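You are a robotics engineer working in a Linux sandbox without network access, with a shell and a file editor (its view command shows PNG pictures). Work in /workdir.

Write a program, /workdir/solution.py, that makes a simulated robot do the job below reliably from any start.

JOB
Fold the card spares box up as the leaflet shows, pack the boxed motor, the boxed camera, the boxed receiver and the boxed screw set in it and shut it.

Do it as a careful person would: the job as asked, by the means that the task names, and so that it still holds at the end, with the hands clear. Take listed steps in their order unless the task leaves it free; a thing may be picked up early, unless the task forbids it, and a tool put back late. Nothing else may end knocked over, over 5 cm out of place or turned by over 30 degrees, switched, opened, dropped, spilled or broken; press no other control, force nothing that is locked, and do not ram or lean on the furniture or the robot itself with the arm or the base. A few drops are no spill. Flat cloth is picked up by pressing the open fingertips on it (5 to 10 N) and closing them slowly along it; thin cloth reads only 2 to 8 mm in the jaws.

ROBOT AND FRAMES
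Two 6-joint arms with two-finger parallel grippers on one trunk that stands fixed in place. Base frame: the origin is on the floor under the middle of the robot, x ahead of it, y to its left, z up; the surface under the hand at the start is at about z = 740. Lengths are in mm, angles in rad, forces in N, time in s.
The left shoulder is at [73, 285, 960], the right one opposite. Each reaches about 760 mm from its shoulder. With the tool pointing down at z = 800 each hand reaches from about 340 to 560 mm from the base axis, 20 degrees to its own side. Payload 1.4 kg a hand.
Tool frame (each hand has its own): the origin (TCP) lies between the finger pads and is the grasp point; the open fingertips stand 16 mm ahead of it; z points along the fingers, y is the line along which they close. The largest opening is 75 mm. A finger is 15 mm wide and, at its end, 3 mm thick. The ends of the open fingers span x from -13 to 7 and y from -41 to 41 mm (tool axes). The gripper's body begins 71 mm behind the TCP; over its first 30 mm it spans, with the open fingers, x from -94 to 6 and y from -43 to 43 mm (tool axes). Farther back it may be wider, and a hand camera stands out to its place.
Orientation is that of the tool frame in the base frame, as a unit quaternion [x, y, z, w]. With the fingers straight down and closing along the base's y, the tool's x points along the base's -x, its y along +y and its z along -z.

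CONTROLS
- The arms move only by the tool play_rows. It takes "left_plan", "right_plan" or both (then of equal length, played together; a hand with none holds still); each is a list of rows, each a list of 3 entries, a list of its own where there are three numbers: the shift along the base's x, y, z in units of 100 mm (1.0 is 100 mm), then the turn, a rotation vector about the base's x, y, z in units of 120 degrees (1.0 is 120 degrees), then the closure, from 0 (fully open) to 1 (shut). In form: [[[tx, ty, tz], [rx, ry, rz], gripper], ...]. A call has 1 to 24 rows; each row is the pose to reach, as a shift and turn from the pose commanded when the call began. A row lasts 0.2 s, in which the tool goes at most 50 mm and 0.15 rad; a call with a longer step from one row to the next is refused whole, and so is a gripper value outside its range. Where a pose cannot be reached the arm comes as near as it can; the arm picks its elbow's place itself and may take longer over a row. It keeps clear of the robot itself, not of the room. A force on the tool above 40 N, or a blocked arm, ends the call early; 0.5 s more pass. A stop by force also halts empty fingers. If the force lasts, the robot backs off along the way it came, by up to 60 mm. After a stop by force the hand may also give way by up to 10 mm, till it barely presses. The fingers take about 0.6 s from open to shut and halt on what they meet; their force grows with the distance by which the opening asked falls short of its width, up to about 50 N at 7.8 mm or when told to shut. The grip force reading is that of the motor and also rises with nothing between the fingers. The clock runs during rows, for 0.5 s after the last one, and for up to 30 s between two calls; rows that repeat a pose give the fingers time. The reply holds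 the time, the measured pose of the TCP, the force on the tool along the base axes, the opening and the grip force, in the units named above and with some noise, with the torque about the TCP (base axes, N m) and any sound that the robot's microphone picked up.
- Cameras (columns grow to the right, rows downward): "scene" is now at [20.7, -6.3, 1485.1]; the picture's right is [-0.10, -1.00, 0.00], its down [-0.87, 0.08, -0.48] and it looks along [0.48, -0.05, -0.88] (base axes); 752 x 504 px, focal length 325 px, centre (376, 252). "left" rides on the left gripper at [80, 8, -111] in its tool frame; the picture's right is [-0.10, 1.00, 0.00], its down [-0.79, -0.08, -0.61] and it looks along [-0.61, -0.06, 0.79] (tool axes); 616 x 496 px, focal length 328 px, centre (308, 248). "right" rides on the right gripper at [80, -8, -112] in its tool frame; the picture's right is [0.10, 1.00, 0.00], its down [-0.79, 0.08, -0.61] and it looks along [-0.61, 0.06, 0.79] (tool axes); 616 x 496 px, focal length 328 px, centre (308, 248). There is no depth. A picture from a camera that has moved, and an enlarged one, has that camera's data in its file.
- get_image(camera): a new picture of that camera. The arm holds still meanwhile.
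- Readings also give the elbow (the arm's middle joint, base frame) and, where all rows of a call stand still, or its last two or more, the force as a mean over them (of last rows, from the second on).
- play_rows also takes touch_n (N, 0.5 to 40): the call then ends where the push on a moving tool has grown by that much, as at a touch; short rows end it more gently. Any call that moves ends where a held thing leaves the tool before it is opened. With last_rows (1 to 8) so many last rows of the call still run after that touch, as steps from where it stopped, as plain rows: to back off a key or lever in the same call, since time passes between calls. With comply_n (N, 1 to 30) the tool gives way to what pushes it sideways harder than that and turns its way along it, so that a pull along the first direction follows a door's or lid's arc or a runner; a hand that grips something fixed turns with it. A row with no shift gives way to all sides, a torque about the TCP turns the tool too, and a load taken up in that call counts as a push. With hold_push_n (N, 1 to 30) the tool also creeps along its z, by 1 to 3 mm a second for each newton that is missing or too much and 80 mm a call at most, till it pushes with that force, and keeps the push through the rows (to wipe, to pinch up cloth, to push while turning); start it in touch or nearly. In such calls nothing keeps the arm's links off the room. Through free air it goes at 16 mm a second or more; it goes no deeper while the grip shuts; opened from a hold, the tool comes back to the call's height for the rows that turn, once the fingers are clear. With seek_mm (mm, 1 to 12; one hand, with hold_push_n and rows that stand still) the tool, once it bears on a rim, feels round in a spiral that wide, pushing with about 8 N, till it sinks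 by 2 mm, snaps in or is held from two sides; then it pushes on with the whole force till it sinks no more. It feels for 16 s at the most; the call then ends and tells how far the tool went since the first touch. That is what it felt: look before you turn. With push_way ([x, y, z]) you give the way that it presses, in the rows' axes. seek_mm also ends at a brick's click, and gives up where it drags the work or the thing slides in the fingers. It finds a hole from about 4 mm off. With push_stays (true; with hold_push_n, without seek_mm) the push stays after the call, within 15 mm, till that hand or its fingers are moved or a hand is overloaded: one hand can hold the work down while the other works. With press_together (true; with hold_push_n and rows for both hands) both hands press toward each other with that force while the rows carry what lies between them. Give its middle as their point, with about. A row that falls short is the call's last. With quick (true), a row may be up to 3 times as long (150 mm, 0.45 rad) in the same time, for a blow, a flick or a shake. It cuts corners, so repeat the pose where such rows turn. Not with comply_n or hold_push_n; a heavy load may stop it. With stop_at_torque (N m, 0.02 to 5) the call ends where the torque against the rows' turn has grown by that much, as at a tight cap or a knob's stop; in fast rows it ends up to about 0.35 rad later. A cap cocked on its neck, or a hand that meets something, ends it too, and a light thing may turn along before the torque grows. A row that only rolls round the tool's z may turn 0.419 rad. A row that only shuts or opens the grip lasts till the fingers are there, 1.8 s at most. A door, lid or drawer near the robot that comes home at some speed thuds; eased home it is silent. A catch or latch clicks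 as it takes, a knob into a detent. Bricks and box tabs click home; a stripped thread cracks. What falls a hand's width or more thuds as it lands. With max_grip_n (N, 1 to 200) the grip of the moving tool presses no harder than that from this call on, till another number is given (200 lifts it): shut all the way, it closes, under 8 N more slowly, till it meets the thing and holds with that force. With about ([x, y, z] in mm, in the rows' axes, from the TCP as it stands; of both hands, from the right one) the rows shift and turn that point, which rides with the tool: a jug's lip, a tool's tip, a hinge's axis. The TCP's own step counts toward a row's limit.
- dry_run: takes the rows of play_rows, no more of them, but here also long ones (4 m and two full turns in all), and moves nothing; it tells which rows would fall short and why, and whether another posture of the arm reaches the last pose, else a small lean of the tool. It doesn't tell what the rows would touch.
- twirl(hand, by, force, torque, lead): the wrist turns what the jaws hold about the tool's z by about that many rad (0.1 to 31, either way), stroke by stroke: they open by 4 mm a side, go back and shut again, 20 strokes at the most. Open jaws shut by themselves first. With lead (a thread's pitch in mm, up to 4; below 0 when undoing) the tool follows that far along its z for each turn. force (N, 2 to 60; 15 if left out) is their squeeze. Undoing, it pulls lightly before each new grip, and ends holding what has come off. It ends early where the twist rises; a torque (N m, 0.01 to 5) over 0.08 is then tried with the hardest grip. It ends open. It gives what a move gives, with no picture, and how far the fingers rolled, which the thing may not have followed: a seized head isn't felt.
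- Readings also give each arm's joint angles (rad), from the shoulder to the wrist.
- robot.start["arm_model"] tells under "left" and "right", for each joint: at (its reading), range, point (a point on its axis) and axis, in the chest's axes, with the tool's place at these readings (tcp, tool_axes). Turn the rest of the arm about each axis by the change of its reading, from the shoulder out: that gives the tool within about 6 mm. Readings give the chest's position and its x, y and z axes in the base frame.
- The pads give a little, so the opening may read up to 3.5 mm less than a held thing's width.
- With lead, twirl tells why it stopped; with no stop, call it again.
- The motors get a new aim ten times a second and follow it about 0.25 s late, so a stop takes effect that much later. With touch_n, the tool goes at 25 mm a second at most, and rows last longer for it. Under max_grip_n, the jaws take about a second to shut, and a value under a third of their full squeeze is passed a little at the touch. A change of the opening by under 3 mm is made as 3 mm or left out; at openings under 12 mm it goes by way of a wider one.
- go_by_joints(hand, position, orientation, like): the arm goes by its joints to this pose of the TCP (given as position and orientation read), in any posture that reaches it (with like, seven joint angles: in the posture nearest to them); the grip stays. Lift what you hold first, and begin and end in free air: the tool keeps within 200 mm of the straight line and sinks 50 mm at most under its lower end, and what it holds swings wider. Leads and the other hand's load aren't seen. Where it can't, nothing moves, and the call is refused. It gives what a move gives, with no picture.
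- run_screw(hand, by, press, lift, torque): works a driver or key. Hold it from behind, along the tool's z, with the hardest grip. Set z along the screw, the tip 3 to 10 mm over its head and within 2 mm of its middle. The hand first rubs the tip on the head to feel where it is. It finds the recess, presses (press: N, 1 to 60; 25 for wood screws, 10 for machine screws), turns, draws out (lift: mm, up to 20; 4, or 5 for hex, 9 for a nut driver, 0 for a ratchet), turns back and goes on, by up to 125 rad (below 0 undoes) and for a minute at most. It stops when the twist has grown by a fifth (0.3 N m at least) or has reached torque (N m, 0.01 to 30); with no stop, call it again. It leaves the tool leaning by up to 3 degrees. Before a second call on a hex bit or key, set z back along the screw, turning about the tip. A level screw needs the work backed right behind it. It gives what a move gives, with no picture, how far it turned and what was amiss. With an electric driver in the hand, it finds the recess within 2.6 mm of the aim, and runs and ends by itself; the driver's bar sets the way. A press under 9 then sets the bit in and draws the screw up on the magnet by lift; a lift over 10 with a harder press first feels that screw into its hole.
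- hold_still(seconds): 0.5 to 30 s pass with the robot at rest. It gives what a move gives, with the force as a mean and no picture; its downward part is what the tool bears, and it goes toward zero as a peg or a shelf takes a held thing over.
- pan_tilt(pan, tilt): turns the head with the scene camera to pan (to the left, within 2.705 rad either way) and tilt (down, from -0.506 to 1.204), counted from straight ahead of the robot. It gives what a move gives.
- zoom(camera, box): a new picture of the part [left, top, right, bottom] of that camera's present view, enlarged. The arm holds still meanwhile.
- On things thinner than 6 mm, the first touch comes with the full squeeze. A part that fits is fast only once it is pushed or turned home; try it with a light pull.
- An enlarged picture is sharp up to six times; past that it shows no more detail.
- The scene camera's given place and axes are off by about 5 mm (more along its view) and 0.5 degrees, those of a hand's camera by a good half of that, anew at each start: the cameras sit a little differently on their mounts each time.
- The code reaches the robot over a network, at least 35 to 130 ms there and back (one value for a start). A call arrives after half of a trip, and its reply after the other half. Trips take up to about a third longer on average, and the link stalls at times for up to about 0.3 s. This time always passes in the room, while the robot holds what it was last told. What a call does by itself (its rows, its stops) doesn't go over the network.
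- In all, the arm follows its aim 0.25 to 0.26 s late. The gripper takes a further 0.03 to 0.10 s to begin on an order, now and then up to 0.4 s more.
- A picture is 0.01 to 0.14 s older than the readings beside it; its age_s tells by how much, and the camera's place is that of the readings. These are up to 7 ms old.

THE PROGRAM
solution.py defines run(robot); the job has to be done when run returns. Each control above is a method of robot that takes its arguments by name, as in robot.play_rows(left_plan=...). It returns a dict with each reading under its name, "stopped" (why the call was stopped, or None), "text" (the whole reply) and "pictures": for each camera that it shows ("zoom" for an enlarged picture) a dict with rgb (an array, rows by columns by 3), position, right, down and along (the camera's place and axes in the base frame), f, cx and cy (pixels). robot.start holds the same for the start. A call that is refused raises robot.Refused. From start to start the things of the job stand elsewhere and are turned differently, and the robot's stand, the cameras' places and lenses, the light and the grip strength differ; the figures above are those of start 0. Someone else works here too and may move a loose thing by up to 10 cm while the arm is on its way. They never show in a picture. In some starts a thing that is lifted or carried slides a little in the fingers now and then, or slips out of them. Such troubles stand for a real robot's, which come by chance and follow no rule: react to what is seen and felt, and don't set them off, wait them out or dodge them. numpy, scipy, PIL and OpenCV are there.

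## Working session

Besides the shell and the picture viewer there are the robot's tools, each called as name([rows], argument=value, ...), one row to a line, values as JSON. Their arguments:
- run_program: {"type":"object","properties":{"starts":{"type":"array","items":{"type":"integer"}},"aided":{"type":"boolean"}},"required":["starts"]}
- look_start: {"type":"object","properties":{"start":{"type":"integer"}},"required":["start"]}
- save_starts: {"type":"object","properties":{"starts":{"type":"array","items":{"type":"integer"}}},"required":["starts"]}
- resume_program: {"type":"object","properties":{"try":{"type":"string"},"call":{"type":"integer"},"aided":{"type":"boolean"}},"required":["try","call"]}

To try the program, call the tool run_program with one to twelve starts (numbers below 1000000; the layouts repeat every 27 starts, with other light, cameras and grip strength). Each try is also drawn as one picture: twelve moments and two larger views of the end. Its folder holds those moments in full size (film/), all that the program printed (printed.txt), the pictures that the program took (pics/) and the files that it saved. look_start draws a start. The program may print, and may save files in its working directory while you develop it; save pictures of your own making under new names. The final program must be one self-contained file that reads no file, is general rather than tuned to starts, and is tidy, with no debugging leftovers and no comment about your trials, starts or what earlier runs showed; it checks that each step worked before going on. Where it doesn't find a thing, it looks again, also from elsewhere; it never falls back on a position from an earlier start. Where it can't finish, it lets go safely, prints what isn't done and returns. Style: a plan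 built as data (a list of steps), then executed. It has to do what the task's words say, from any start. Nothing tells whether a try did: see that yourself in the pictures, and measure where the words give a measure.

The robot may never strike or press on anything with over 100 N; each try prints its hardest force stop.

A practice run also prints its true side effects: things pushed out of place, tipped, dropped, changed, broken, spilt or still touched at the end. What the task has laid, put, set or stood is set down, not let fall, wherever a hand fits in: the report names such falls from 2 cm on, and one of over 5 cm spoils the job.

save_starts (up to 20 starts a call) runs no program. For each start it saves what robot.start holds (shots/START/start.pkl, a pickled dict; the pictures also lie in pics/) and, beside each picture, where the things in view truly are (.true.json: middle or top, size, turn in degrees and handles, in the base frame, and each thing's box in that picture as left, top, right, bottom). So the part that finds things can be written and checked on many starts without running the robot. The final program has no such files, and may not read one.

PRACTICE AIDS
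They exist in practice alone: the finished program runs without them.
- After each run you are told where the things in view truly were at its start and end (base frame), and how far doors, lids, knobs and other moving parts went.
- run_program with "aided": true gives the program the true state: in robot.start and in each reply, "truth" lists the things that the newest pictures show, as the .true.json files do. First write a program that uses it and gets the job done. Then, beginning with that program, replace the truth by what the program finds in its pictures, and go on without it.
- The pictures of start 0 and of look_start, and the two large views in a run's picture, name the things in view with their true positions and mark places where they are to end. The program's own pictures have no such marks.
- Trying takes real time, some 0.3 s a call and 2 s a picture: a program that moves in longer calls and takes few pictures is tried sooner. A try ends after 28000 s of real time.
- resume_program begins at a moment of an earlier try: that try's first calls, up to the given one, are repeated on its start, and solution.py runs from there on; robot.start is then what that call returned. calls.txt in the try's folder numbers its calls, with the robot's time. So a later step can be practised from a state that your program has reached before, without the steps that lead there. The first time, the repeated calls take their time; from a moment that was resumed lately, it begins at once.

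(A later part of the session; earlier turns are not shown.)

```bash
cd /workdir && cat src/55_lid.py src/70_plan.py
```

```text
def firm_ear(work, hand):
    """Hook a back ear forward and squeeze it against its side, so that it stays clear of the back wall."""
    rig, box, s = work.rig, work.box, SIDE[hand]
    spot = box.at(-35, -50 * s, CARD)
    holder = standing(rig.arm[OTHER[hand]], spot, box.R @ (-s * Y), 25)
    press_down(rig, {OTHER[hand]: contact(spot, holder, (0, 0, 0), 0.0)}, 17)
    lean = max(5.0, 1.25 * reaching_lean(rig.arm[hand], box.at(110, 96 * s, 0)))
    R = box.R @ ry(-rad(lean)) @ frame(-Z, -X)

    def jaws(u, opening):
        return box.at(u + 6 + 31 * np.tan(rad(lean)), 96.5 * s, 14), R, opening

    approach(rig, {hand: jaws(104, 58.0)})
    rig.move({hand: [jaws(42, 58.0)]}, 50, rest=1)
    rig.move({hand: [jaws(42, 13.0)]}, rest=5)
    work.see("ear")
    rig.move({hand: [jaws(42, 58.0), jaws(42, 58.0), jaws(85, 58.0)]}, 60)
    let_up(rig, HANDS, 60)
    work.box = box.folded(hand + " back ear", 88)


def handle(box, grasp, push=0.0):
    """The right hand's pose on the front wall; grasp is its place along the wall, its lean and its height."""
    R = box.placing("base")[0] @ rx(rad(grasp[1])) @ frame(-Z, -Y)
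    return box.at(-73, grasp[0], grasp[2]), R, 0.0, -push * Z


def take_box(work, grasp):
    rig, box, work.grasp = work.rig, work.box, grasp
    pose = (*handle(box, grasp)[:2], 40.0)
    approach(rig, {"right": drawn_back(pose, 50)})
    rig.move({"right": [pose]}, 50)
    rig.move({"right": [(*pose[:2], 0.0)]}, rest=4)
    check_grip(rig, "right", "front wall", 5.0, 13.0)


def carry_box(work, place, pitch=0.0):
    path = way_to(work.box, *work.place(place))
    work.box = path[-1].pitched(pitch)
    work.rig.move({"right": [lifted(handle(b.pitched(2), work.grasp), 3) for b in path] + [handle(work.box, work.grasp, 4)]}, 50, rest=2)


def leave_box(work, place=None):
    park(work.rig, ["left"])
    if place:
        carry_box(work, place)
    let_go(work, "right", 40.0, 30)


def bring_box(work, grasp, place, pitch=0.0):
    """Take the box by its front wall, carry it to a place and look at it there."""
    if slack(work.rig.arm["right"].joints(*handle(work.box, grasp)[:2])) < 0.05:
        take_box(work, (-12, 30, 17))
        leave_box(work, "middle")
        work.look()
    take_box(work, grasp)
    carry_box(work, place, pitch)
    work.look(held=True)


def take_flap(work, panel, grip, slope, width=38.0):
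    """Pinch a flap with the left hand; the closing jaws bend it up to slope."""
    rig, box = work.rig, work.box
    along, radius, skew, side = grip
    start, depth = box.folds[panel], width - radius
    _, out, _, normal = box.folded(panel, slope).crease(panel)
    R = box.folded(panel, slope).pinch(panel, *grip)[1]

    def jaws(angle, opening=None, back=0.0):
        edge = box.folded(panel, angle).pinch(panel, along, width + back, skew, side)[0]
        opening = depth * np.tan(rad(slope - angle)) + CARD if opening is None else opening
        return edge - depth * out + (opening - CARD) / 2 * normal, R, opening

    approach(rig, {"left": jaws(start, 46.0, 32)}, max(SAFE_HEIGHT, jaws(start)[0][2] + 25))
    rig.move({"left": [jaws(start, 46.0, 2)]}, 40, rest=1)
    work.see("under " + panel)
    midway = jaws((start + slope) / 2)
    rig.move({"left": [(*midway[:2], 34.0)]}, 30, rest=1)
    rig.move({"left": [(*midway[:2], 0.0)]}, rest=5)
    check_grip(rig, "left", panel)
    work.box = box.folded(panel, slope)


def bend(work, panel, grip, *stages):
    """Lead the pinched flap through stages of (its own angle, the back wall's, the lid's); the right hand lays the box flat."""
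    box = work.box
    knots = np.array([(box.folds[panel], box.folds["back wall"], box.folds["lid"], box.pitch), *[(*s, 0) for s in stages]], float)
    steps = np.concatenate([np.linspace(a, b, 2 + int(np.abs(b - a).max() / 8)) for a, b in zip(knots, knots[1:])])
    boxes = [box.folded(panel, a).folded("back wall", b).folded("lid", c).pitched(d) for a, b, c, d in steps]
    work.rig.move({"left": [(*b.pinch(panel, *grip), 0.0, b.crease("lid")[1] - 2 * Z * (b.folds["back wall"] < 6)) for b in boxes],
                   "right": [handle(b, work.grasp, 5) for b in boxes]}, 70, rest=2)
    work.box = boxes[-1]


def raise_lid(work, place, pitch, edge, then=None):
    """With the box tipped, put a finger under the lid's left edge; level the box and push back wall and lid upright."""
    bring_box(work, (-42, 41, 17), place, max(0.0, pitch - work.box.folds["back wall"] / 3))
    rig, box = work.rig, work.box

    def pin(there, force, gap=0.0):
        slope = rad(there.pitch + there.folds["back wall"] + there.folds["lid"])
        R = box.R @ rz(rad(14)) @ rx(-rad(48)) @ frame(-Z, -Y)
        normal = there.crease("lid")[3]
        spot = (FINGER_EDGE, 6.5 * min(1, 2 * slope) * np.sign(R[:, 1] @ -box.R[:, 0]), -30)
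        return contact(there.at(190, edge, -gap, "lid"), R, spot, 0.0, force * normal)

    def state(pitch, back, lid):
        return box.pitched(pitch).folded("back wall", back).folded("lid", lid)

    under = pin(box, 0, 14)
    approach(rig, {"left": (under[0] + 37 * box.R[:, 1], *under[1:3])}, under[0][2] + 60)
    rig.move({"left": [under]}, 40)
    work.see("under")
    back, lid = box.folds["back wall"], box.folds["lid"]
    stages = [(box, 0.3), (state(box.pitch / 2, back / 2 + 14, lid + 2), 2.9), (state(0, max(32, back + box.pitch), lid + 3), 2.6)]
    rig.move({"left": [pin(*stage) for stage in stages], "right": [handle(b, work.grasp, 5) for b, _ in stages]}, 30)
    work.see("32")
    rig.move({"left": [pin(state(0, back, lid + 3), 2.3) for back in (45, 60, 75, 90)] + [pin(state(0, 90, 22), 3.5)]}, 60, rest=2)
    work.see("upright")
    rig.wait(5)
    rig.move({"left": [pin(state(0, back, 10), force) for back, force in ((80, 1), (65, 0.5), (48, 0), (35, 0))]}, 60)
    pose = rig.goal("left")
    rig.move({"left": [(pose[0] + 37 * box.R[:, 1], *pose[1:3])]}, 80)
    work.box = state(0, 43, lid + 1)
    leave_box(work, then)


def fold_flap(work, panel, grasp, grip, slope, end, times, stays, then=None):
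    folds = work.box.folds
    bring_box(work, grasp, panel, 0.46 * max(0.0, 14 - folds["back wall"] - 0.6 * folds["lid"]))
    take_flap(work, panel, grip, slope)
    work.see("taken")
    bend(work, panel, grip, (80, 3, 1))
    for _ in range(times):
        bend(work, panel, grip, (100, 2, 0), (end, 2, 0))
        if times > 1:
            work.rig.wait(10)
    work.see("far")
    bend(work, panel, grip, (100, 3, 1), (stays, 8, 3))
    let_go(work, "left", 36.0, 24)
    leave_box(work, then)


def touching(box, panel, u, v, R, gap=0.0):
    """Where the shut fingertips are over (u, v) of a panel's outer face when some part of the fingers touches it."""
    turn, _ = box.placing(panel)
    hull = np.array([(x, y * (3 + 0.12 * z + 0.0016 * z * z), -z) for z in range(0, 60, 3) for x in (6, -6 - 0.93 * z)
                     for y in (-1, 1)], float) @ R.T @ turn
    outline = np.array(PANELS[panel][3], np.float32)
    over = [cv2.pointPolygonTest(outline, (u + du, v + dv), False) >= 0 for du, dv, _ in hull]
    return box.at(u, v, -hull[over, 2].max() - gap, panel)


def lid_at(box, lid, tuck=None):
    return box.folded("back wall", 90).folded("lid", lid).folded("tuck", box.folds["tuck"] if tuck is None else tuck)


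def lean_lid(work):
    """Hold the box by its front wall and push the back wall upright and the lid a third of the way over."""
    bring_box(work, (-60, 56, 37), "shutting")
    rig, box = work.rig, work.box

    def pin(back, lid, force=0.0, down=0.0, gap=0.0):
        there, total = box.folded("back wall", back).folded("lid", lid), back + lid
        R = box.R @ rz(rad(np.interp(total, (80, 112), (14, 0)))) @ rx(-rad(np.interp(total, (95, 148), (48, 33)))) @ frame(-Z, -Y)
        _, out, _, normal = there.crease("lid")
        return touching(there, "lid", 248, np.interp(total, (70, 105), (68, 45)), R, gap), R, 0.0, force * normal - down * out

    back, lid = box.folds["back wall"], box.folds["lid"]
    behind = pin(back, lid, gap=12)
    approach(rig, {"left": (behind[0] + 50 * box.R[:, 1], *behind[1:3])}, behind[0][2] + 50)
    rig.move({"left": [behind]}, 50)
    rig.move({"left": [pin(back, lid, 0.2), pin(60, lid + 2, 0.7), pin(75, lid + 4, 1.2), pin(90, lid + 5, 1.7), pin(90, 20, 2.3, 0.5),
                       pin(90, 30, 2.1, 1.2)]}, 60, rest=1)
    work.see("120")
    let_go(work, "right", 24.0, 45)
    work.box = lid_at(box, 28)


def on_lid(box, lid, down, forward=0.0, gap=-3.0):
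    """The left hand's open fingertips on the lid, one at its crease: the hand's slope sets the lid's."""
    there = lid_at(box, lid)
    R = there.placing("lid")[0] @ ry(np.pi) @ rx(-rad(30)) @ frame(-Z, Y)
    return contact(there.at(170.5, 4, -gap, "lid"), R, (FINGER_EDGE, 0, 0), FULL_OPENING, box.R @ vec(-forward, 0, -down))


def lower_lid(work):
    """The right hand draws the lid down by its tuck, then the left one holds it there."""
    rig, box = work.rig, work.box
    start, loose = box.folds["back wall"] + box.folds["lid"] - 90, box.folds["tuck"]

    def thumb(lid, tuck, closing=0.0, gap=0.0):
        """On the tuck's outer face, pushing so as to bend it to this angle and to shut the lid with that moment."""
        there = lid_at(box, lid, tuck)
        levers = [np.cross(there.crease(panel)[2], there.at(287, 0, 0, "tuck") - there.crease(panel)[0]) for panel in ("tuck", "lid")]
        R = box.R @ ry(-rad(np.interp(lid, (30, 68), (20, 12)))) @ rx(rad(38)) @ frame(-Z, -Y)
        return contact(there.at(287, -24, -gap, "tuck"), R, leading_spot(R, there.crease("tuck")[3], 0), 0.0,
                       np.linalg.pinv(levers) @ vec(3.8 * (tuck - loose), closing))

    above = thumb(start, loose, 0, 20)
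    rig.travel({"right": (above[0] + box.R @ vec(-10, -15, 10), *above[1:3])})
    rig.move({"right": [above, thumb(start, loose), thumb(start + 4, loose + 9, 200)]}, 30, rest=1)
    work.see("thumb")
    rig.move({"left": [lifted(drawn_back(rig.goal("left"), 25), 15)]}, 60)
    rig.move({"right": [thumb(lid, loose + 10, 210) for lid in np.linspace(start + 4, 67, 4)]}, 40)
    work.see("alone")
    rig.travel({"left": lifted(on_lid(box, 85, 0), 85)})
    rig.move({"left": [on_lid(box, 68, 0, 0, 14)]}, 80)
    rig.move({"left": [on_lid(box, 68, force) for force in (0, 0, 1, 2.5, 4, 5, 6)],
              "right": [thumb(67, loose + 10, closing) for closing in (200, 190, 170, 150, 120, 90, 60)]}, 30, rest=1)
    work.see("backed")
    rig.move({"right": [thumb(68, loose, 0, 14)]}, 30)
    work.box = lid_at(box, 69)
    work.see("held")


def tuck_in(work):
    """Sweep the tuck in with the flat of a finger, and shut the lid past it."""
    rig, box = work.rig, work.box

    def paddle(u, w, lean, push):
        R = box.R @ ry(-rad(lean)) @ rx(rad(38)) @ frame(-Z, -Y)
        return box.at(u, 8, w), R, 0.0, box.R @ vec(push, 0, 0)

    def reached():
        return box.R.T @ (rig.arm["right"].pose()[0] - box.at(0, 0, 0))

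    height = 64.0
    rig.move({"right": [paddle(-106, 84, -4, 0), paddle(-104, height, -6, 0)]}, 50, rest=1)
    work.see("before")
    for _ in range(3):
        for u, lean, push in [(-92, -6, 0.5), (-84, -3, 2.5), (-79, 1, 3.5), (-73, 6, 4.5), (-62, 16, 6.5)]:
            height += np.clip(0.7 * (63 - reached()[2]), -2, 5)
            rig.move({"left": [on_lid(box, 68, 6 + 0.4 * push, 0.9 * push)], "right": [paddle(u, height, lean, push)]}, 20, rest=1)
            work.see("sweep")
        if reached()[0] > -71:
            break
        rig.move({"left": [on_lid(box, 67, 6)], "right": [paddle(-96, height, -6, 0)]}, 30, rest=1)
    else:
        raise Failed("the tuck did not go in behind the front wall")
    rig.move({"left": [on_lid(box, 76, 13, 6), on_lid(box, 83, 16, 5)],
              "right": [paddle(-65, height / 2 + 29, 18, 6), paddle(-70, 58, 20, 5)]}, 15, rest=2)
    work.see("in")
    free = paddle(-82, 64, 20, 0)
    rig.move({"left": [on_lid(box, 83, 16, 1), on_lid(box, 83, 16)], "right": [free, drawn_back(free, 30)]}, 30)
    work.see("off")
    rig.move({"left": [on_lid(box, 89, 16)]}, 15, rest=2)
    work.see("home")
    rig.wait(15)
    let_up(rig, HANDS, 80)
    work.box = lid_at(box, 90, 90)


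def press_home(work):
    """Press on the front wall over both tabs, which seats them fully."""
    rig, box = work.rig, work.box
    press_down(rig, {hand: (box.at(-73, 62 * s, 49), box.R @ rx(-s * rad(29)) @ frame(-Z, s * Y), 6.0) for hand, s in SIDE.items()}, 20)
    rig.wait(3)
    work.see("pressed")
    let_up(rig, HANDS, 60)


def shut_lid(work):
    lean_lid(work)
    work.look(held=True)
    work.mark("leant")
    lower_lid(work)
    work.mark("low")
    tuck_in(work)


# ---------------------------------------------------------------- packing



def pack(work, name):
    rig, box = work.rig, work.box
    (_, width, height), place = PARTS[name]
    foot, yaw = work.find_part(name)

    def jaws(point, heading, opening):
        return point + 9 * Z, rz(heading) @ rx(rad(28)) @ frame(-Z, -Y), opening

    there, low = jaws(foot, yaw, width + 24.0), jaws(box.at(*place, CARD - 2), box.heading, 0.0)
    approach(rig, {"right": lifted(there, 40)}, TABLE + 90)
    rig.move({"right": [there]}, 40)
    rig.move({"right": [(*there[:2], 0.0)]}, rest=7, max_grip_n=18)
    check_grip(rig, "right", name, width - 6, width + 3)
    beside = jaws(box.at(min(place[0], 10), -135, 58), box.heading, 0.0)
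    rig.move({"right": [lifted((*there[:2], 0.0), 56), beside, lifted(low, 59)]}, 100, rest=1)
    rig.move({"right": [low]}, 35, rest=1)
    rig.move({"right": [(*low[:2], width + 12.0)]}, rest=3, max_grip_n=200)
    rig.move({"right": [lifted((*low[:2], width + 12.0), 70)]}, 80)


# ---------------------------------------------------------------- the plan

def places(tray):
    """Where each part of the job is done: the box's middle and its heading."""
    ahead, near, side = tray.middle[0] + 50, tray.middle[0] - 92, tray.left_rim()

    def fixed(x, y, heading):
        return vec(x, y), rad(heading)

    def turned(x, y, turn):
        """The heading counts from the left arm's line of reach."""
        return vec(x, y), np.arctan2(y - 300, x - 60) + rad(turn)

    return {
        "flat": fixed(np.clip(ahead, 360, 395), side + 168, -8),
        "one side up": turned(np.clip(ahead, 365, 395), max(side + 218, 135), 15),
        "folding": fixed(388, side + 150, -8),
        "first raise": fixed(max(near, 368), side + 137, -4),
        "tuck": turned(max(near, 325), side + 155, 85),
        "right wing": turned(max(near, 352), 248, -2),
        "left wing": turned(max(near, 350), max(side + 180, 135), 24),
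        "second raise": fixed(max(near, 355), side + 145, -8),
        "packing": fixed(max(near, 340), side + 145, -15),
        "shutting": turned(max(near, 365), side + 160, 35),
        "middle": turned(max(near, 345), side + 240, 15),
    }


def lies_at(place):
    def done(work):
        middle, heading = work.place(place)
        return norm(work.box.middle - middle) < 16 and abs(deg(work.box.heading - heading)) < 6
    return done


def folded(**least):
    return lambda work: all(work.box.folds[panel.replace("_", " ")] >= angle for panel, angle in least.items())


def packed(name):
    return lambda work: work.is_packed(name)


Step = namedtuple("Step", "name action arguments done")

PLAN = [
    Step("lay the blank straight", lay_blank, (), lies_at("flat")),
    Step("fold the left side up", fold_side, ("left side", (20, 20, -28, -1), "one side up"), folded(left_side=72)),
    Step("fold the right side up", fold_side, ("right side", (0, 22, 33, 1), "folding"), folded(right_side=72)),
    Step("fold the left front ear in", fold_ear, ("left", "front"), folded(left_front_ear=58)),
    Step("fold the right front ear in", fold_ear, ("right", "front"), folded(right_front_ear=58)),
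    Step("fold the left back ear in", fold_ear, ("left", "back"), folded(left_back_ear=58)),
    Step("fold the right back ear in", fold_ear, ("right", "back"), folded(right_back_ear=58)),
    Step("set the box back in place", set_back, ("right side", (0, 22, 33, 1), "folding"), lies_at("folding")),
    Step("raise the front wall", raise_front, (), folded(front_wall=35)),
    Step("set the sides upright", straighten_sides, (), folded(left_side=83, right_side=83)),
    Step("roll the inner wall over", roll_front, (), folded(front_wall=85, wall_top=65, inner_wall=85)),
    Step("firm the left back ear", firm_ear, ("left",), folded(left_back_ear=84)),
    Step("firm the right back ear", firm_ear, ("right",), folded(right_back_ear=84)),
    Step("raise the back wall and lid", raise_lid, ("first raise", 18, 129.8), folded(back_wall=30)),
    Step("fold the tuck in", fold_flap, ("tuck", (-12, 30, 17), (58, 20, -40, -1), 25, 108, 1, 62, "middle"), folded(tuck=45)),
    Step("fold the right wing in", fold_flap, ("right wing", (-58, 56, 36), (22, 20, 20, 1), 50, 150, 2, 88), folded(right_wing=82)),
    Step("fold the left wing in", fold_flap, ("left wing", (-40, 38, 17), (0, 20, -28, -1), 50, 150, 2, 88), folded(left_wing=82)),
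    Step("stand the lid up again", raise_lid, ("second raise", 13, 93.2, "packing"), folded(back_wall=30)),
    *[Step("pack the " + name, pack, (name,), packed(name)) for name in PARTS],
    Step("shut the lid", shut_lid, (), folded(back_wall=82, lid=84)),
    Step("press the front wall home", press_home, (), folded(wall_top=85)),
]


def retreat(rig):
    """Open both hands where they are, draw them back and park them."""
    for _ in range(3):
        try:
            for hand in HANDS:
                pose = rig.goal(hand)
                if pose[0][2] < TABLE + 200:
                    if 1 < rig.arm[hand].width < 60 and rig.arm[hand].grip > 8:
                        pose = (*pose[:2], min(FULL_OPENING, rig.arm[hand].width + 22))
                    rig.move({hand: [pose[:3]] * 3 + [drawn_back(pose, 30), lifted(drawn_back(pose, 30), 60)]}, 60, max_grip_n=200)
            park(rig)
            return
        except Stopped:
            pass


def execute(work, plan, tries=3):
    """Do the steps in order, checking each one; returns those that are not done."""
    for index, step in enumerate(plan):
        for attempt in range(tries + 1):
            if step.done(work):
                break
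            if attempt == tries:
                return plan[index:]
            try:
                work.mark(step.name + " %d" % attempt)
                step.action(work, *step.arguments)
                park(work.rig)
            except Failed as trouble:
                print("%s: %s" % (step.name, trouble))
                dbg("FAILED", step.name, trouble)
                retreat(work.rig)
            work.look()
    return []
```

```bash
cd /workdir && for f in dev/x.py dev/p.py dev/dbg.py dev/e3.py dev/e5.py dev/e6.py dev/go dev/oo dev/smoke.py dev/m.py dev/v1.py dev/v2.py dev/ds.py dev/v.py; do echo "=== $f"; cat $f; done
```

```text
=== dev/x.py
SMOKE = False; SEE = True
def truth_pose(T, n):
    b = T['card spares box']; hd = rad(b['yaw'] + 90)
    for k in ('front wall', 'back wall'):
        if k in T and T[k]['n'] == n:
            a = T[k]['axis']; h = np.arctan2(a[1], a[0]) + np.pi / 2; h += np.pi * np.round((hd - h) / np.pi); hd = (hd + 2 * h) / 3; break
    return vec(*b['centre'][:2]), hd
def tname(k): return k.replace('lid wing', 'wing').replace('lid flap', 'tuck').replace('lid tuck', 'tuck')
class Work:
    """dev stand-in: state from truth"""
    def __init__(s, rig, st):
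        s.rig = rig; s.hands = HANDS; s.grasp = None; s.turn = 0.; s.pivot = vec(364, 94); s.tray = None; s.done = set(); s.step = ''
        if st:
            s.box = Box(st['middle'], st['angle'], st.get('folds'), st.get('pitch', 0.)); s.off = st.get('off')
            for k in ('grasp', 'turn', 'pivot'):
                if k in st: setattr(s, k, st[k])
            s.tray = Tray(st['tray'], st.get('tray_heading', np.arcsin(np.clip(((st['side'] - st['tray'][1]) / 100) ** 2 - 1, 0, 1)) / 2))
    def place(s, name):
        return places(s.tray)[name]
    def mine(s, p): return s.pivot + s.off + rz(s.turn)[:2, :2] @ (vec(*p[:2]) - s.pivot)
    def survey(s):
        park(s.rig); middle, angle = find_blank(s.rig); s.box = Box(middle, angle)
        s.pivot, hd = truth_pose(SPY.T, SPY.n); s.off = middle - s.pivot; s.turn = angle - hd
        t = SPY.T['order tray']; s.tray = Tray(s.mine(t['centre']), rad(t['yaw'] + 90) + s.turn)
        dbg('blank', middle, float(deg(angle)), 'off', s.off, float(deg(s.turn)), 'tray', s.tray.middle)
    def mark(s, tag):
        s.step = tag; mark(s.rig, tag, middle=s.box.middle, angle=s.box.heading, folds=s.box.folds, pitch=s.box.pitch, off=s.off, grasp=s.grasp, turn=s.turn, pivot=s.pivot, side=s.tray.left_rim(), tray=s.tray.middle, tray_heading=s.tray.heading)
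    def loc(s, h):
        p, R = s.rig.arm[h].pose(); b = s.box; z = b.R.T @ R[:, 2]
        return '%s %s l%.0f,%.0f o%.1f F%s' % (h[0].upper(), np.round(b.R.T @ (p - b.at(0, 0, 0))).astype(int), deg(np.arctan2(-z[0], -z[2])), deg(np.arctan2(-z[1], -z[2])), s.rig.arm[h].width, np.round(b.R.T @ s.rig.arm[h].force).astype(int))
    def shot(s, tag):
        SPY.expected = s.box; SPY.tag = tag; SPY.step = s.step
        return s.rig.overview([s.box.at(*uv, 0, k) + d for k in PANELS for uv in PANELS[k][3] for d in (vec(30, 30, 0), vec(-30, -30, 0))])
    def tell(s, tag):
        SPY.show(tag); _OUT[-1] += ' | ' + ' '.join(s.loc(h) for h in s.hands if s.rig.arm[h].pose()[0][2] < 960)
    def see(s, tag=''):
        if SEE and not SMOKE: s.shot(tag); s.tell('  ' + tag)
    def look(s, held=False):
        s.shot('held' if held else 'look')
        if SMOKE: return
        T = SPY.T; n0 = SPY.n; b = T['card spares box']; m, hd = truth_pose(T, SPY.n); hd += s.turn
        def fresh(): return {tname(k): t['now'] for k, t in T.items() if 'now' in t and t['n'] >= n0}
        for panel in ('lid', 'front wall', 'right side', 'tuck', 'right wing', 'left wing', 'right back ear', 'right front ear'):
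            if panel not in fresh():
                m0, out, _, _ = s.box.crease(panel); SPY.tag = 'peek'; s.rig.overview([m0 + 20 * out + d for d in (20 * X, -20 * X)])
        pitch = deg(np.arcsin(np.clip((b['centre'][2] - 741.3) / 78, -1, 1))); pitch = max(pitch, 0) if b['tilt'] > 1 and held else 0
        s.box = Box(s.mine(m) + 78 * (1 - np.cos(rad(pitch))) * vec(np.cos(hd), np.sin(hd)), hd, {**s.box.folds, **fresh()}, pitch)
        for t in T.values():
            if t['n'] >= n0: t['n'] = SPY.n
        SPY.cams[n0 - SPY.n - 1]['truth'] = (s.box.middle, s.box.heading, s.box.folds, s.box.pitch, set(fresh()))
        s.tell('LOOK')
    def find_part(s, name):
        SPY.tag = 'tray'; s.rig.overview([vec(*s.tray.middle, 744) + d for d in (110 * X, -110 * X, 110 * Y, -110 * Y)])
        t = SPY.T[name]; s.done.add(name)
        return vec(*s.mine(t['centre']), 744), rad(t['yaw'] + 90) + s.turn
    def is_packed(s, name):
        if SMOKE or name not in s.done: return name in s.done
        SPY.tag = 'inside'; s.rig.overview([s.box.at(u, v, 0) for u in (-70, 70) for v in (-90, 90)])
        p = s.box.R.T @ (vec(*s.mine(SPY.T[name]['centre']), SPY.T[name]['centre'][2]) - s.box.at(0, 0, 0)); dbg('   ', name, p, SPY.T[name]['tilt'])
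        return abs(p[0]) < 60 and abs(p[1]) < 80 and p[2] < 25
=== dev/p.py
def begin_work(rig):
    w = Work(rig, None); w.survey()
    if not SMOKE:
        for h in HANDS: calibrate(rig, h, w.box.middle, w.box.heading)
    w.look()
    return w
def part(first='', last=None):
    names = [s.name for s in PLAN]; a = [i for i, n in enumerate(names) if first in n][0]; b = [i for i, n in enumerate(names) if last in n][0] if last else 99
    return PLAN[a:b + 1]
def smoke_plan(plan):
    """in the smoke test every step runs once"""
    def once():
        seen = []
        return lambda w: bool(seen) or seen.append(1)
    return [s._replace(done=once()) for s in plan] if SMOKE else plan
def go(w, first='', last=None, tries=3):
    left = execute(w, smoke_plan(part(first, last)), tries); dbg('LEFT', [s.name for s in left[:1]]); w.mark('end')
=== dev/dbg.py
# ---- dev only
import pickle, base64, zlib, time, traceback
np.set_printoptions(suppress=True, precision=1, linewidth=200)
_OUT = []; ONLY = []
def dbg(*a):
    _OUT.append(' '.join('%.2f' % x if isinstance(x, float) else str(x) for x in a))
class Spy:
    """wraps robot: logs calls, keeps truth"""
    def __init__(s, robot, n0=0):
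        s._r = robot; s.start = robot.start; s.Refused = robot.Refused; s.n = n0; s.log = []; s.T = {}; s.cams = []; s.states = {}
        s._truth(robot.start)
    def _truth(s, r):
        t = r.get('truth') or []
        for a in (t['things'] if isinstance(t, dict) else t): s.T[a['name'].replace('card spares box ', '')] = dict(a, n=s.n)
    def __getattr__(s, name):
        f = getattr(s._r, name)
        def call(**kw):
            r = f(**kw); s.n += 1; s._truth(r)
            extra = [l for l in r['text'].split('\n') if l and not l.startswith(('t:', 'left_', 'right_', 'chest', 'head', 'left joints', 'right joints', 'stops so far'))]
            if extra and name not in ('get_image', 'zoom'): dbg('  #', s.n, ' | '.join(extra)[:260])
            s.log.append(dict({k: v for k, v in r.items() if k not in ('pictures', 'text')}, n=s.n, name=name))
            return r
        return call
    def show(s, tag=''):
        b = s.T.get('card spares box')
        if not b: return
        ab = {'inner wall': 'in', 'wall top': 'top', 'front wall': 'F', 'back wall': 'B', 'left side': 'L', 'right side': 'R', 'lid': 'lid'}
        dbg(s.n, tag, '| box', '%d,%d,%d %d %d' % (*b['centre'], b['yaw'], b['tilt']), '' if b['n'] == s.n else '(old)', ' '.join(('%s=%.1f' if ONLY else '%s=%.0f') % (ab.get(k) or ''.join(w[0] for w in k.split()), t['now']) for k, t in sorted(s.T.items()) if 'now' in t and t['n'] == s.n and abs(t['now']) > .5 and (not ONLY or any(o in k for o in ONLY))))
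def _wrap(name):
    f = getattr(Rig, name)
    def g(self, *a, **k):
        c = f(self, *a, **k)
        SPY.cams.append(dict(n=SPY.n, p=c.p, R=c.R, f=c.f, centre=c.centre, T={k: dict(t) for k, t in SPY.T.items()}, kind=a[0] if name == 'look' else 'scene', tag=SPY.__dict__.get('tag', ''), step=SPY.__dict__.get('step', ''), expected=(lambda b: b and (b.middle, b.heading, b.folds, b.pitch))(SPY.__dict__.get('expected')), q={h: self.arm[h].q for h in HANDS}, width={h: self.arm[h].width for h in HANDS}, error={h: self.arm[h].error for h in HANDS}, goal={h: self.arm[h].goal for h in HANDS}, force={h: self.arm[h].force for h in HANDS}))
        return c
    setattr(Rig, name, g)
_wrap('look'); _wrap('overview')
def mark(rig, tag, **extra):
    SPY.states[tag] = dict(n=SPY.n, arms={h: pickle.loads(pickle.dumps(rig.arm[h].__dict__)) for h in HANDS}, scene=(rig.scene.p, rig.scene.R, rig.scene.f, rig.scene.centre), extra=pickle.loads(pickle.dumps(extra)))
    dbg('MARK', tag, 'call', SPY.n)
def begin(robot):
    global SPY
    if STATE is None:
        SPY = Spy(robot); return Rig(SPY), None
    sts = [pickle.loads(zlib.decompress(base64.b64decode(t))) for t in STATES]
    st = sts[0] if SMOKE else min(sts, key=lambda t: sum(norm(t['arms'][h]['q'] - np.delete(robot.start[h + '_joint angles'], 2)) for h in HANDS))
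    globals()['TAG'] = st['tag']
    SPY = Spy(robot, st['n']); rig = Rig.__new__(Rig); rig.robot = SPY; rig.heard = []; rig.arm = {}
    for h in HANDS:
        rig.arm[h] = Arm.__new__(Arm); rig.arm[h].__dict__.update(dict(dict(strained=st['arms'][h]['goal'], push=NO_PUSH, astray=True), **st['arms'][h]))
    rig.scene = Camera(np.zeros((504, 752, 3), np.uint8), *st['scene'])
    return rig, st['extra']
def run(robot):
    rig, st = begin(robot)
    try: experiment(rig, st)
    except Exception: dbg(traceback.format_exc()[-700:]); print('EXC')
    try: SPY.tag = 'end'; rig.overview([(x, y, TABLE) for x in (120, 820) for y in (-250, 500)])
    except Exception: pass
    pickle.dump(dict(log=SPY.log, cams=SPY.cams, states=SPY.states), open('log.pkl', 'wb'))
    open('out.txt', 'w').write('\n'.join(l for l in _OUT if l) + '\n')
=== dev/e3.py
def experiment(rig, st):
    go(begin_work(rig))
=== dev/e5.py
def experiment(rig, st):
    w = Work(rig, st); w.box = Box(w.box.middle, w.box.heading, {k: w.box.folds[k] for k in FLAPS}, w.box.pitch)
    name = TAG[:-2]
    if TAG == 'low': tuck_in(w); park(rig); w.look()
    else: go(w, name, name, 1)
=== dev/e6.py
def experiment(rig, st):
    import os
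    w = begin_work(rig); w.box = Box(*w.place('folding')).folded('left side', 80).folded('right side', 80)
    for k in FLAPS:
        if 'ear' in k: w.box = w.box.folded(k, -11)
    go(w, os.environ['A'], os.environ['B'])
=== dev/go
#!/bin/bash
# go EXP [RUN TAG]...: build with helpers and smoke test (LAY="0 2 10" for layouts)
cd /workdir; cat dev/x.py dev/p.py $1 > /tmp/e.py; shift; dev/b.sh /tmp/e.py "$@" && python3 dev/smoke.py $LAY
=== dev/oo
#!/bin/bash
# oo RUN [from-pattern] : compact out.txt
cd /workdir; d=$(ls -d runs/$1* | tail -1)
sed -n "/${2:-.}/,\$p" $d/out.txt | sed 's/^MARK/M/; s/| box/|/; s/ call [0-9]*$//; s/approached as far as the arm can: //' | python3 -c "
import sys,re
last={}
for l in sys.stdin:
    l=l.rstrip()
    def f(m):
        k,v=m.group(1),float(m.group(2)); o=last.get(k)
        if o is not None and abs(o-v)<2.5: return ''
        last[k]=v; return m.group(0)
    print(re.sub(r' +',' ',re.sub(r'\b([A-Za-z]+)=(-?[\d.]+) ?',f,l))[:${3:-200}])"
=== dev/smoke.py
"""kinematic smoke test of solution.py: exceptions, joint limits, hand-hand / plate clearances"""
import sys, os, pickle, json, numpy as np
sys.path.insert(0, '/workdir'); os.chdir('/tmp')
import solution as S
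def spheres(h, q, o):
    p, R, pts, _ = S.chain(h, q); L = []
    for z in (0, 15, 30, 45, 60, 72, 85):
        for x in np.linspace(np.interp(z, (0, 54, 72), (-6, -57, -94)), 6, 2 + z // 15):
            for k in (-1, 1): L.append((x, k * min(45, o / 2 + 3 + .12 * z + .0016 * z * z), -z, 0))
    L += [(x, y, z, 0) for x in (-94, -68, -42, -16, 10) for y in (-45, -22, 0, 22, 45) for z in (-87, -110)]
    L += [(-44, 0, z, 29) for z in (-125, -150)] + [(85, 8 * S.SIDE[h], -131, 17), (20, 0, -135, 6), (50, 0, -131, 6)]
    L = np.array(L, float); W = np.c_[p + (L[:, :3] + [0, 0, 16]) @ R.T, L[:, 3]]
    return np.r_[W, links(h, q)]
def links(h, q):
    p, R, pts, ax = S.chain(h, q); sh, el, fa, wr = pts[1:5]; f = S.unit(fa - el)
    R2 = np.column_stack([f, ax[1], np.cross(f, ax[1])]) @ S.ry(np.arctan2(60, 245))
    L = [(wr, 42), (wr + 64 * S.SIDE[h] * ax[4], 42), (fa, 46)] + [(el + R2 @ S.vec(x, 0, 60), r) for x, r in ((180, 36), (120, 36), (65, 40), (10, 45))] + [(sh + t * (el - sh), r) for t, r in ((1, 56), (.75, 52), (.5, 42))]
    return np.array([[*a, r] for a, r in L])
def real(a, q, o):
    c = spheres(a.hand, q + a.offsets(q, a.error), o); c[:, :3] = a.base + (c[:, :3] - a.base) @ S.expm(a.error[6:9]).T + a.error[9:12]; return c
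LAG = float(os.environ.get('LAG', 95))
ERRORS = pickle.load(open('/workdir/dev/errors.pkl', 'rb'))
INIT = S.Arm.__init__
def errors(lay):
    key = int(os.environ.get('ERR', lay if lay in ERRORS else lay + 27 if lay + 27 in ERRORS else 0))
    def init(a, hand, start): INIT(a, hand, start); a.error = ERRORS[key][hand].copy() if key in ERRORS else a.error
    S.Arm.__init__ = init
import glob
def truth(i):
    T = {}
    for f in glob.glob('/workdir/shots/%d/pics/*.true.json' % i):
        for a in json.load(open(f))['things']: T[a['name']] = a
    return T
def boxdist(c, lo, hi):
    d = np.maximum(np.array(lo) - c[:, :3], c[:, :3] - np.array(hi)); return (np.linalg.norm(np.maximum(d, 0), axis=1) + np.minimum(d.max(1), 0) - c[:, 3]).min()
ROOM = json.load(open('/workdir/dev/room.json')) if os.path.exists('/workdir/dev/room.json') else {}
class Fake:
    class Refused(Exception): pass
    def __init__(s, lay):
        s.start = pickle.load(open('/workdir/shots/%d/start.pkl' % lay, 'rb')); s.n = 0; s.rows = s.sent = 0; s.warn = {}; s.lay = lay
        s.T = truth(lay); s.start['truth'] = list(s.T.values()); s.tray = S.vec(*s.T['order tray']['centre'][:2]); s.room = dict(tub=list(s.tray + (95, 610)), leaf=max(695, s.tray[0] + 365), edge=s.tray[0] - 170)
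        st = pickle.loads(S.zlib.decompress(S.base64.b64decode(S.STATE))) if S.STATE else None
        s.aim = {h: st['arms'][h]['aim'] if st else S.Arm(h, s.start).aim for h in S.HANDS}; s.w = {h: 0. for h in S.HANDS}; s.n = st['n'] if st else 0
        if st: s.tray = st['extra'].get('tray', S.vec(339, -173)); s.room = dict(s.room, tub=list(s.tray + (95, 610)))
        s.q = {h: S.inverse(h, *s.aim[h]) for h in S.HANDS}
        errors(lay); s.arms = {h: S.Arm(h, s.start) for h in S.HANDS}
        if st:
            for h in S.HANDS: s.arms[h].error = st['arms'][h]['error']
    def reply(s):
        r = dict(stopped=None, text='', pictures={}, t=0., heard='click')
        for h in S.HANDS:
            q = s.q[h]; r.update({h + '_joint angles': np.insert(q, 2, 0), h + '_position': S.chain(h, q)[0], h + '_width': max(2, s.w[h]), h + '_force': [0, 0, 0], h + '_torque': [0, 0, 0], h + '_finger_force': 0})
        return r
    def note(s, key, value, info=''):
        f = sys._getframe(); names = []
        while f:
            if f.f_code.co_filename.endswith('solution.py') and f.f_code.co_name not in ('call', 'send', 'move', 'travel', 'run', 'experiment', 'early', 'late', 'execute', 'go'):
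                names.append(f.f_code.co_name + ''.join(':' + str(f.f_locals[k]) for k in ('panel', 'place') if k in f.f_locals and f.f_code.co_name.startswith(('fold', 'raise_lid'))))
            f = f.f_back
        key = (key, names[-1])
        if key not in s.warn or value < s.warn[key][0]: s.warn[key] = (value, s.n, info)
    def packing(s):
        f = sys._getframe()
        while f:
            if f.f_code.co_name in ('pack', 'shut_lid', 'tuck_in', 'lower_lid'): return True
            f = f.f_back
    def check(s, q, tag):
        B = {h: spheres(h, q[h], s.w[h]) if tag else real(s.arms[h], q[h], s.w[h]) for h in S.HANDS}; a, b = B['left'], B['right']
        D = np.linalg.norm(a[:, None, :3] - b[None, :, :3], axis=2) - a[:, None, 3] - b[None, :, 3]; d = D.min()
        nm = lambda i: ['upper', 'elbow', 'elbow', 'fa4', 'fa3', 'fa2', 'fa1', 'pitchlink', 'motor', 'wrist', 'stalk', 'stalk', 'cam', 'cyl', 'cyl'][len(a) - 1 - i] if len(a) - 1 - i < 15 else 'body' if len(a) - 1 - i < 65 else 'finger'
        if d < 16: s.note('hands' + tag, d, '/'.join(map(nm, np.unravel_index(D.argmin(), D.shape))))
        for h in S.HANDS:
            c = B[h][:-3]; d = np.hypot(np.maximum(c[:, 0] - 147, 0), np.maximum(c[:, 2] - 893, 0)) - c[:, 3] - 14 * (c[:, 3] > 0) - 4 * (c[:, 3] == 0)
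            if d.min() < 6 and tag: s.note('plate ' + h + tag, d.min(), nm(int(d.argmin())))
            if tag: continue
            d = boxdist(c, (*s.room['tub'], 0), (900, 900, 830))
            if d < 20: s.note('tub ' + h, d, nm(int(np.argmin([boxdist(c[i:i + 1], (*s.room['tub'], 0), (900, 900, 830)) for i in range(len(c))]))))
            d = s.room['leaf'] - (c[:, 0] + c[:, 3] - .25 * (c[:, 2] - 740)).max()
            if d < 15: s.note('leaf ' + h, d)
            d = (c[30:, 2] - c[30:, 3]).min() - 740
            if d < 3: s.note('table ' + h, d)
            if not s.packing():
                d = min(boxdist(c, (*(S.vec(*t['centre'][:2]) - 30), 0), (*(S.vec(*t['centre'][:2]) + 30), 2 * t['centre'][2] - 744)) for k, t in s.T.items() if k.startswith('boxed'))
                if d < 8: s.note('parts ' + h, d)
    def send(s, rows):
        s.sent = s.rows + len(next(iter(rows.values())))
        for i in range(len(next(iter(rows.values())))):
            for h in rows:
                q = s.q[h] = rows[h][i][0]; s.w[h] = rows[h][i][1]; m = np.minimum(q - S.JOINT_LOW, S.JOINT_HIGH - q)
                if m.min() < .04: s.note('limit %s j%d' % (h, m.argmin()), S.deg(m.min()), np.round(S.chain(h, q)[0]))
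            if i % 2 == 0: s.check(s.q, '')
    def play_rows(s, **k):
        n = max(len(k.get(h + '_plan', [])) for h in S.HANDS); s.rows += n; start = dict(s.aim)
        for i in range(n):
            for h in S.HANDS:
                if h + '_plan' in k:
                    t, r, _ = k[h + '_plan'][i]; s.aim[h] = (start[h][0] + 100 * np.array(t), S.expm(np.array(r) * S.rad(120)) @ start[h][1])
            if i == n - 1:
                for h in S.HANDS:
                    p, R = S.chain(h, s.q[h])[:2]; lag = S.norm(p - s.aim[h][0]); dq = S.deg(np.abs(S.inverse(h, *s.aim[h]) - s.q[h]))
                    if lag > LAG and s.sent <= s.rows: s.note('lag ' + h, -lag, 'turn %.0f j%d %.0f' % (S.deg(S.norm(S.logm(R @ s.aim[h][1].T))), dq.argmax(), dq.max()))
            if i % 3 == 2 or i == n - 1: s.check({h: S.inverse(h, *s.aim[h]) for h in S.HANDS}, ' aim')
        s.n += 1; return s.reply()
    def hold_still(s, **k): s.n += 1; s.rows += 5 * k['seconds']; return s.reply()
    def go_by_joints(s, **k): s.n += 1; return s.reply()
    def pan_tilt(s, **k): return s.reply()
    def get_image(s, camera): s.n += 1; return dict(text='', pictures={camera: s.start['pictures'][camera]})
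    def zoom(s, camera, box): s.n += 1; return dict(text='', pictures={'zoom': s.start['pictures'][camera]})
def one(lay):
    os.makedirs('/tmp/s%d' % lay, exist_ok=True); os.chdir('/tmp/s%d' % lay); S._OUT.clear()
    f = Fake(lay); S.SMOKE = f
    def spy(rig, rows, **o): f.send(rows); return SEND(rig, rows, **o)
    S.Rig.send = spy; b = f.T['card spares box']; S.find_blank = lambda rig: (S.vec(*b['centre'][:2]), S.rad(b['yaw'] + 90))
    S.check_grip = lambda *a: None; S.Spy.show = lambda *a: None; S.truth_pose = lambda T, n: S.find_blank(None)
    S.run(f); t = open('out.txt').read()
    return f.warn, t[t.index('Traceback') if 'Traceback' in t else -700:] if 'Error' in t or 'Failed' in t else '', f.n, f.rows
SEND = S.Rig.send
if __name__ == '__main__':
    lays = [int(a) for a in sys.argv[1:]] or [1]; W = {}
    for lay, (warn, err, n, rows) in zip(lays, multiprocessing.Pool(2).map(one, lays, 1)):
        for k, v in warn.items(): W.setdefault(k, []).append((lay, *v))
        if err: print(lay, err[-600:])
    for (k, where), L in W.items(): L.sort(key=lambda l: l[1]); print(k, where, ' '.join('%d:%.0f' % l[:2] for l in L[:6]), '(%d)' % len(L), L[0][3])
    print('smoke done', n, 'calls', rows, 'rows')
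=== dev/m.py
#!/usr/bin/env python3
"""montage: m.py RUN cols width names..."""
import sys, glob
from PIL import Image, ImageDraw
run=sorted(glob.glob('/workdir/runs/%s*'%('' if sys.argv[1]=='last' else sys.argv[1])),key=lambda p:int(p.split('/')[-1].split('_')[0]))[-1]
cols=int(sys.argv[2]); w=int(sys.argv[3]); fs=[]
for n in sys.argv[4:] or ['*']:
    if n.startswith('f'): fs+=sorted(glob.glob(run+'/film/%s*.png'%n[1:]))
    elif '-' in n and n[0].isdigit():
        a,b=map(int,n.split('-')); fs+=[f for f in sorted(glob.glob(run+'/pics/*.png')) if a<=int(f.split('/')[-1].split('_')[0])<=b]
    elif n.isdigit(): fs+=sorted(glob.glob(run+'/pics/%03d_*.png'%int(n)))
    elif n.startswith('/'): fs+=sorted(glob.glob(run+n))
    else: fs+=[f for f in sorted(glob.glob(run+'/pics/*%s*.png'%n)) if '/000_' not in f]
ims=[Image.open(f).convert('RGB') for f in fs]
h=int(w*min(i.height/i.width for i in ims))
W=Image.new('RGB',(w*cols,h*((len(ims)+cols-1)//cols)))
for k,(f,i) in enumerate(zip(fs,ims)):
    s=min(w/i.width,h/i.height); i=i.resize((int(i.width*s),int(i.height*s)),Image.LANCZOS)
    d=ImageDraw.Draw(i); t=f.split('/')[-1][:-4]; d.rectangle([0,0,6*len(t)+4,12],fill='black'); d.text((2,0),t,fill='yellow')
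    W.paste(i,((k%cols)*w,(k//cols)*h))
W.save('/workdir/pics/m.png'); print(run,len(ims),W.size)
=== dev/v1.py
exec(open('/workdir/dev/v.py').read())
import multiprocessing, sys
cv2.setNumThreads(1)
def chain_run(d):
    """as the program would: the expectation is the last estimate plus what the step changed"""
    out = []; est = tr = None; locked = False; I = NUMBERS.index
    for c in looks([d]):
        if c['run'].startswith('055') and c['step'].startswith(('shut', 'low')) and c['n'] > 600 or c['run'] == '058/36' and c['n'] > 290: break
        e = B(c['expected']).numbers(); st = c['step']
        if est is not None: e = np.where((np.abs(e - tr) < 1e-6) & (np.arange(len(e)) > 3), est, e)
        if st.startswith('raise the front') and e[I('front wall')] == 45: e[4:7] = 50, 1, 1
        if st.startswith(('raise the back', 'stand')) and c['tag'] == 'look': e[I('lid')] = 2
        if e[I('tuck')] == 62: e[I('tuck')] = 56
        tr, ok = truth_of(c); fixed = [] if c['tag'] == 'held' else ['pitch']
        if tr[I('wall top')] > 65 and tr[I('front wall')] > 85 and ok[I('front wall')] or locked:
            locked = True
            for k, a in LOCKED.items(): e[I(k)] = a
            fixed += list(LOCKED); ok[[I('wall top'), I('inner wall')]] = False
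        t = time.time(); f = Fit(view_of(c, Box.of(e)), Box.of(e), fixed); est = f.solve().x; t = time.time() - t; m = f.match()
        c0 = f.cost(est, 2); f.x = np.where(ok & f.free, tr, est); f.refine(2, 2)
        out.append(dict(c=c, e=e, est=est, tr=tr, ok=ok, t=t, q=f.cost(f.x, 2) - c0, alt=f.x, m=m, m2=f.match()))
        if (np.abs(est - tr) * ok)[:3].max() > 5: est = f.x
    return out
if __name__ == '__main__':
    runs = [r for r in RUNS if len(sys.argv) < 2 or any(a in r for a in sys.argv[1:])]
    R = sum(multiprocessing.Pool(2).map(chain_run, runs, 1), []); pickle.dump(R, open('/tmp/v1.pkl', 'wb'))
    E = np.array([np.where(r['ok'], r['est'] - r['tr'], np.nan) for r in R])
    print(len(R), 'looks', '%.1f s' % np.mean([r['t'] for r in R]))
    print(' '.join('%s %.1f/%.1f/%.1f' % (a, np.nanmedian(e), np.nanpercentile(np.abs(e), 68), np.nanpercentile(np.abs(e), 95)) for a, e in zip(AB, E.T)))
    lim = np.array([3, 3, 1.5, 3] + [14 if k in ('wall top', 'inner wall') else 8 for k in FLAPS]); n = 0
    for i, (r, e) in enumerate(zip(R, E)):
        bad = np.flatnonzero(np.abs(np.nan_to_num(e)) > lim)
        if len(bad):
            n += 1
            if n < int(os.environ.get('N', 45)): print(i, r['c']['run'], r['c']['n'], r['c']['step'][:20], r['c']['tag'][0], '%+.0f %.2f/%.2f' % (r['q'], r['m'], r['m2']), ' '.join('%s %.0f>%.0f(%.0f)' % (AB[j], r['e'][j], r['est'][j], r['tr'][j]) for j in bad)[:130])
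    print('bad', n, 'match of good', np.round(np.percentile([r['m'] for r, e in zip(R, E) if np.abs(e[:3]).max() < 5], (0, 2, 10, 50, 90)), 2).tolist())
=== dev/v2.py
"""show results of v1: indices"""
exec(open('/workdir/dev/v.py').read())
import sys
R = pickle.load(open('/tmp/v1.pkl', 'rb')); ims = []
for i in map(int, sys.argv[1:]):
    r = R[i]; t = np.where(r['ok'], r['tr'], r['est']); ims.append(overlay(r['c'], Box.of(r['est']), *([Box.of(t)] if os.environ.get('T', '1') == '1' else [])))
    print(i, ' '.join('%s %.0f%s' % (a, e, '(%.0f)' % u if o and abs(e - u) > 2 else '') for a, e, u, o in zip(AB, r['est'], r['tr'], r['ok'])))
sheet(ims, min(3, len(ims)) if len(ims) != 4 else 2, 660 if len(ims) != 4 else 800)
=== dev/ds.py
"""datasets: pictures with logged camera, truth and joints"""
import pickle, glob, json, os
from PIL import Image
exec(open('/workdir/dev/off.py').read())
def load(run):
    d = run if os.path.isdir(run) else [p for p in ('/workdir/keep/054/' + run, '/workdir/keep/' + run, '/workdir/runs/' + run) if os.path.isdir(p)][0]
    L = pickle.load(open(d + '/log.pkl', 'rb')); fs = [f for f in sorted(glob.glob(d + '/pics/*.png'), key=lambda f: int(os.path.basename(f).split('_')[0])) if '/000_' not in f]
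    fs = fs[-len(L['cams']):]
    for c, f in zip(L['cams'], fs): c['file'] = f
    return L
def cam(c): return Camera(np.asarray(Image.open(c['file']).convert('RGB')), c['p'], c['R'], c['f'], c['centre'])
def arm_of(c, h):
    a = Arm.__new__(Arm); a.hand = h; a.base = vec(60, 300 * SIDE[h], 900); a.error = c['error'][h]; a.q = a.strained = c['q'][h]; return a
def true_spheres(c, h):
    a = arm_of(c, h); s = spheres(h, a.q + a.offsets(a.q, a.error), c['width'][h]); s[:, :3] = a.base + (s[:, :3] - a.base) @ expm(a.error[6:9]).T + a.error[9:12]; return s
def sheet(ims, cols, w, name='m'):
    h = int(w * min(i.shape[0] / i.shape[1] for i in ims)); W = Image.new('RGB', (w * cols, h * ((len(ims) + cols - 1) // cols)))
    for k, i in enumerate(ims):
        s = min(w / i.shape[1], h / i.shape[0]); W.paste(Image.fromarray(np.ascontiguousarray(i)).resize((int(i.shape[1] * s), int(i.shape[0] * s)), Image.LANCZOS), (k % cols * w, k // cols * h))
    W.save('/workdir/pics/%s.png' % name)
=== dev/v.py
exec(open('/workdir/dev/ds.py').read())
import time
RUNS = sorted(glob.glob('/workdir/keep/05[5789]/*') + glob.glob('/workdir/keep/06*/*'))
def looks(runs=RUNS, every=False):
    out = []
    for d in runs:
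        L = load(d)
        for c in L['cams']:
            if 'truth' in c or (every and c['kind'] == 'scene' and c['tag'] not in ('peek', 'tray', 'inside', 'end') and c.get('expected')):
                c['run'] = d.split('/')[-1].replace('_start', '/'); out.append(c)
    return out
def B(t): return Box(t[0], t[1], t[2], t[3])
def show(a, lo=-45, hi=45): return np.repeat((np.clip((a[::-1, ::-1] - lo) / (hi - lo), 0, 1) * 255).astype(np.uint8)[..., None], 3, 2)
def hulls(c):
    H = []
    for h in HANDS:
        a = arm_of(c, h); a.width = c['width'][h]; H += a.hulls()
    return H
AB = ['x', 'y', 'hd', 'pitch'] + [{'inner wall': 'in', 'wall top': 'top', 'front wall': 'F', 'back wall': 'B', 'left side': 'L', 'right side': 'R', 'lid': 'lid', 'tuck': 'tk'}.get(k) or ''.join(w[0] for w in k.split()) for k in FLAPS]
def view_of(c, b=None): return View(cam(c), box_corners(b or B(c['expected']))[0], 45, hulls(c))
def overlay(c, *boxes):
    k = cam(c); im = cv2.resize(k.rgb, None, fx=2, fy=2, interpolation=cv2.INTER_CUBIC); allp = []
    for b, col in zip(boxes, ((255, 0, 0), (0, 160, 255), (0, 255, 0))):
        px = 2 * k.project(box_corners(b)[0]) - .5; allp.append(px)
        for o, ring, n, cut in FACES:
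            if n[2] > .5: cv2.polylines(im, [np.round(16 * px[ring]).astype(np.int32)], True, col, 1, cv2.LINE_AA, 4)
    allp = np.concatenate(allp); m = (allp.min(0) + allp.max(0)) / 2; r = np.ptp(allp, axis=0).max() / 2 + 30
    return cv2.warpAffine(im, np.array([[1, 0, r - m[0]], [0, 1, r - m[1]]]), (int(2 * r), int(2 * r)))
def truth_of(c):
    t = B(c['truth']).numbers(); ok = np.array([1, 1, 1, 1] + [k in c['truth'][4] for k in FLAPS], bool); return t, ok
```

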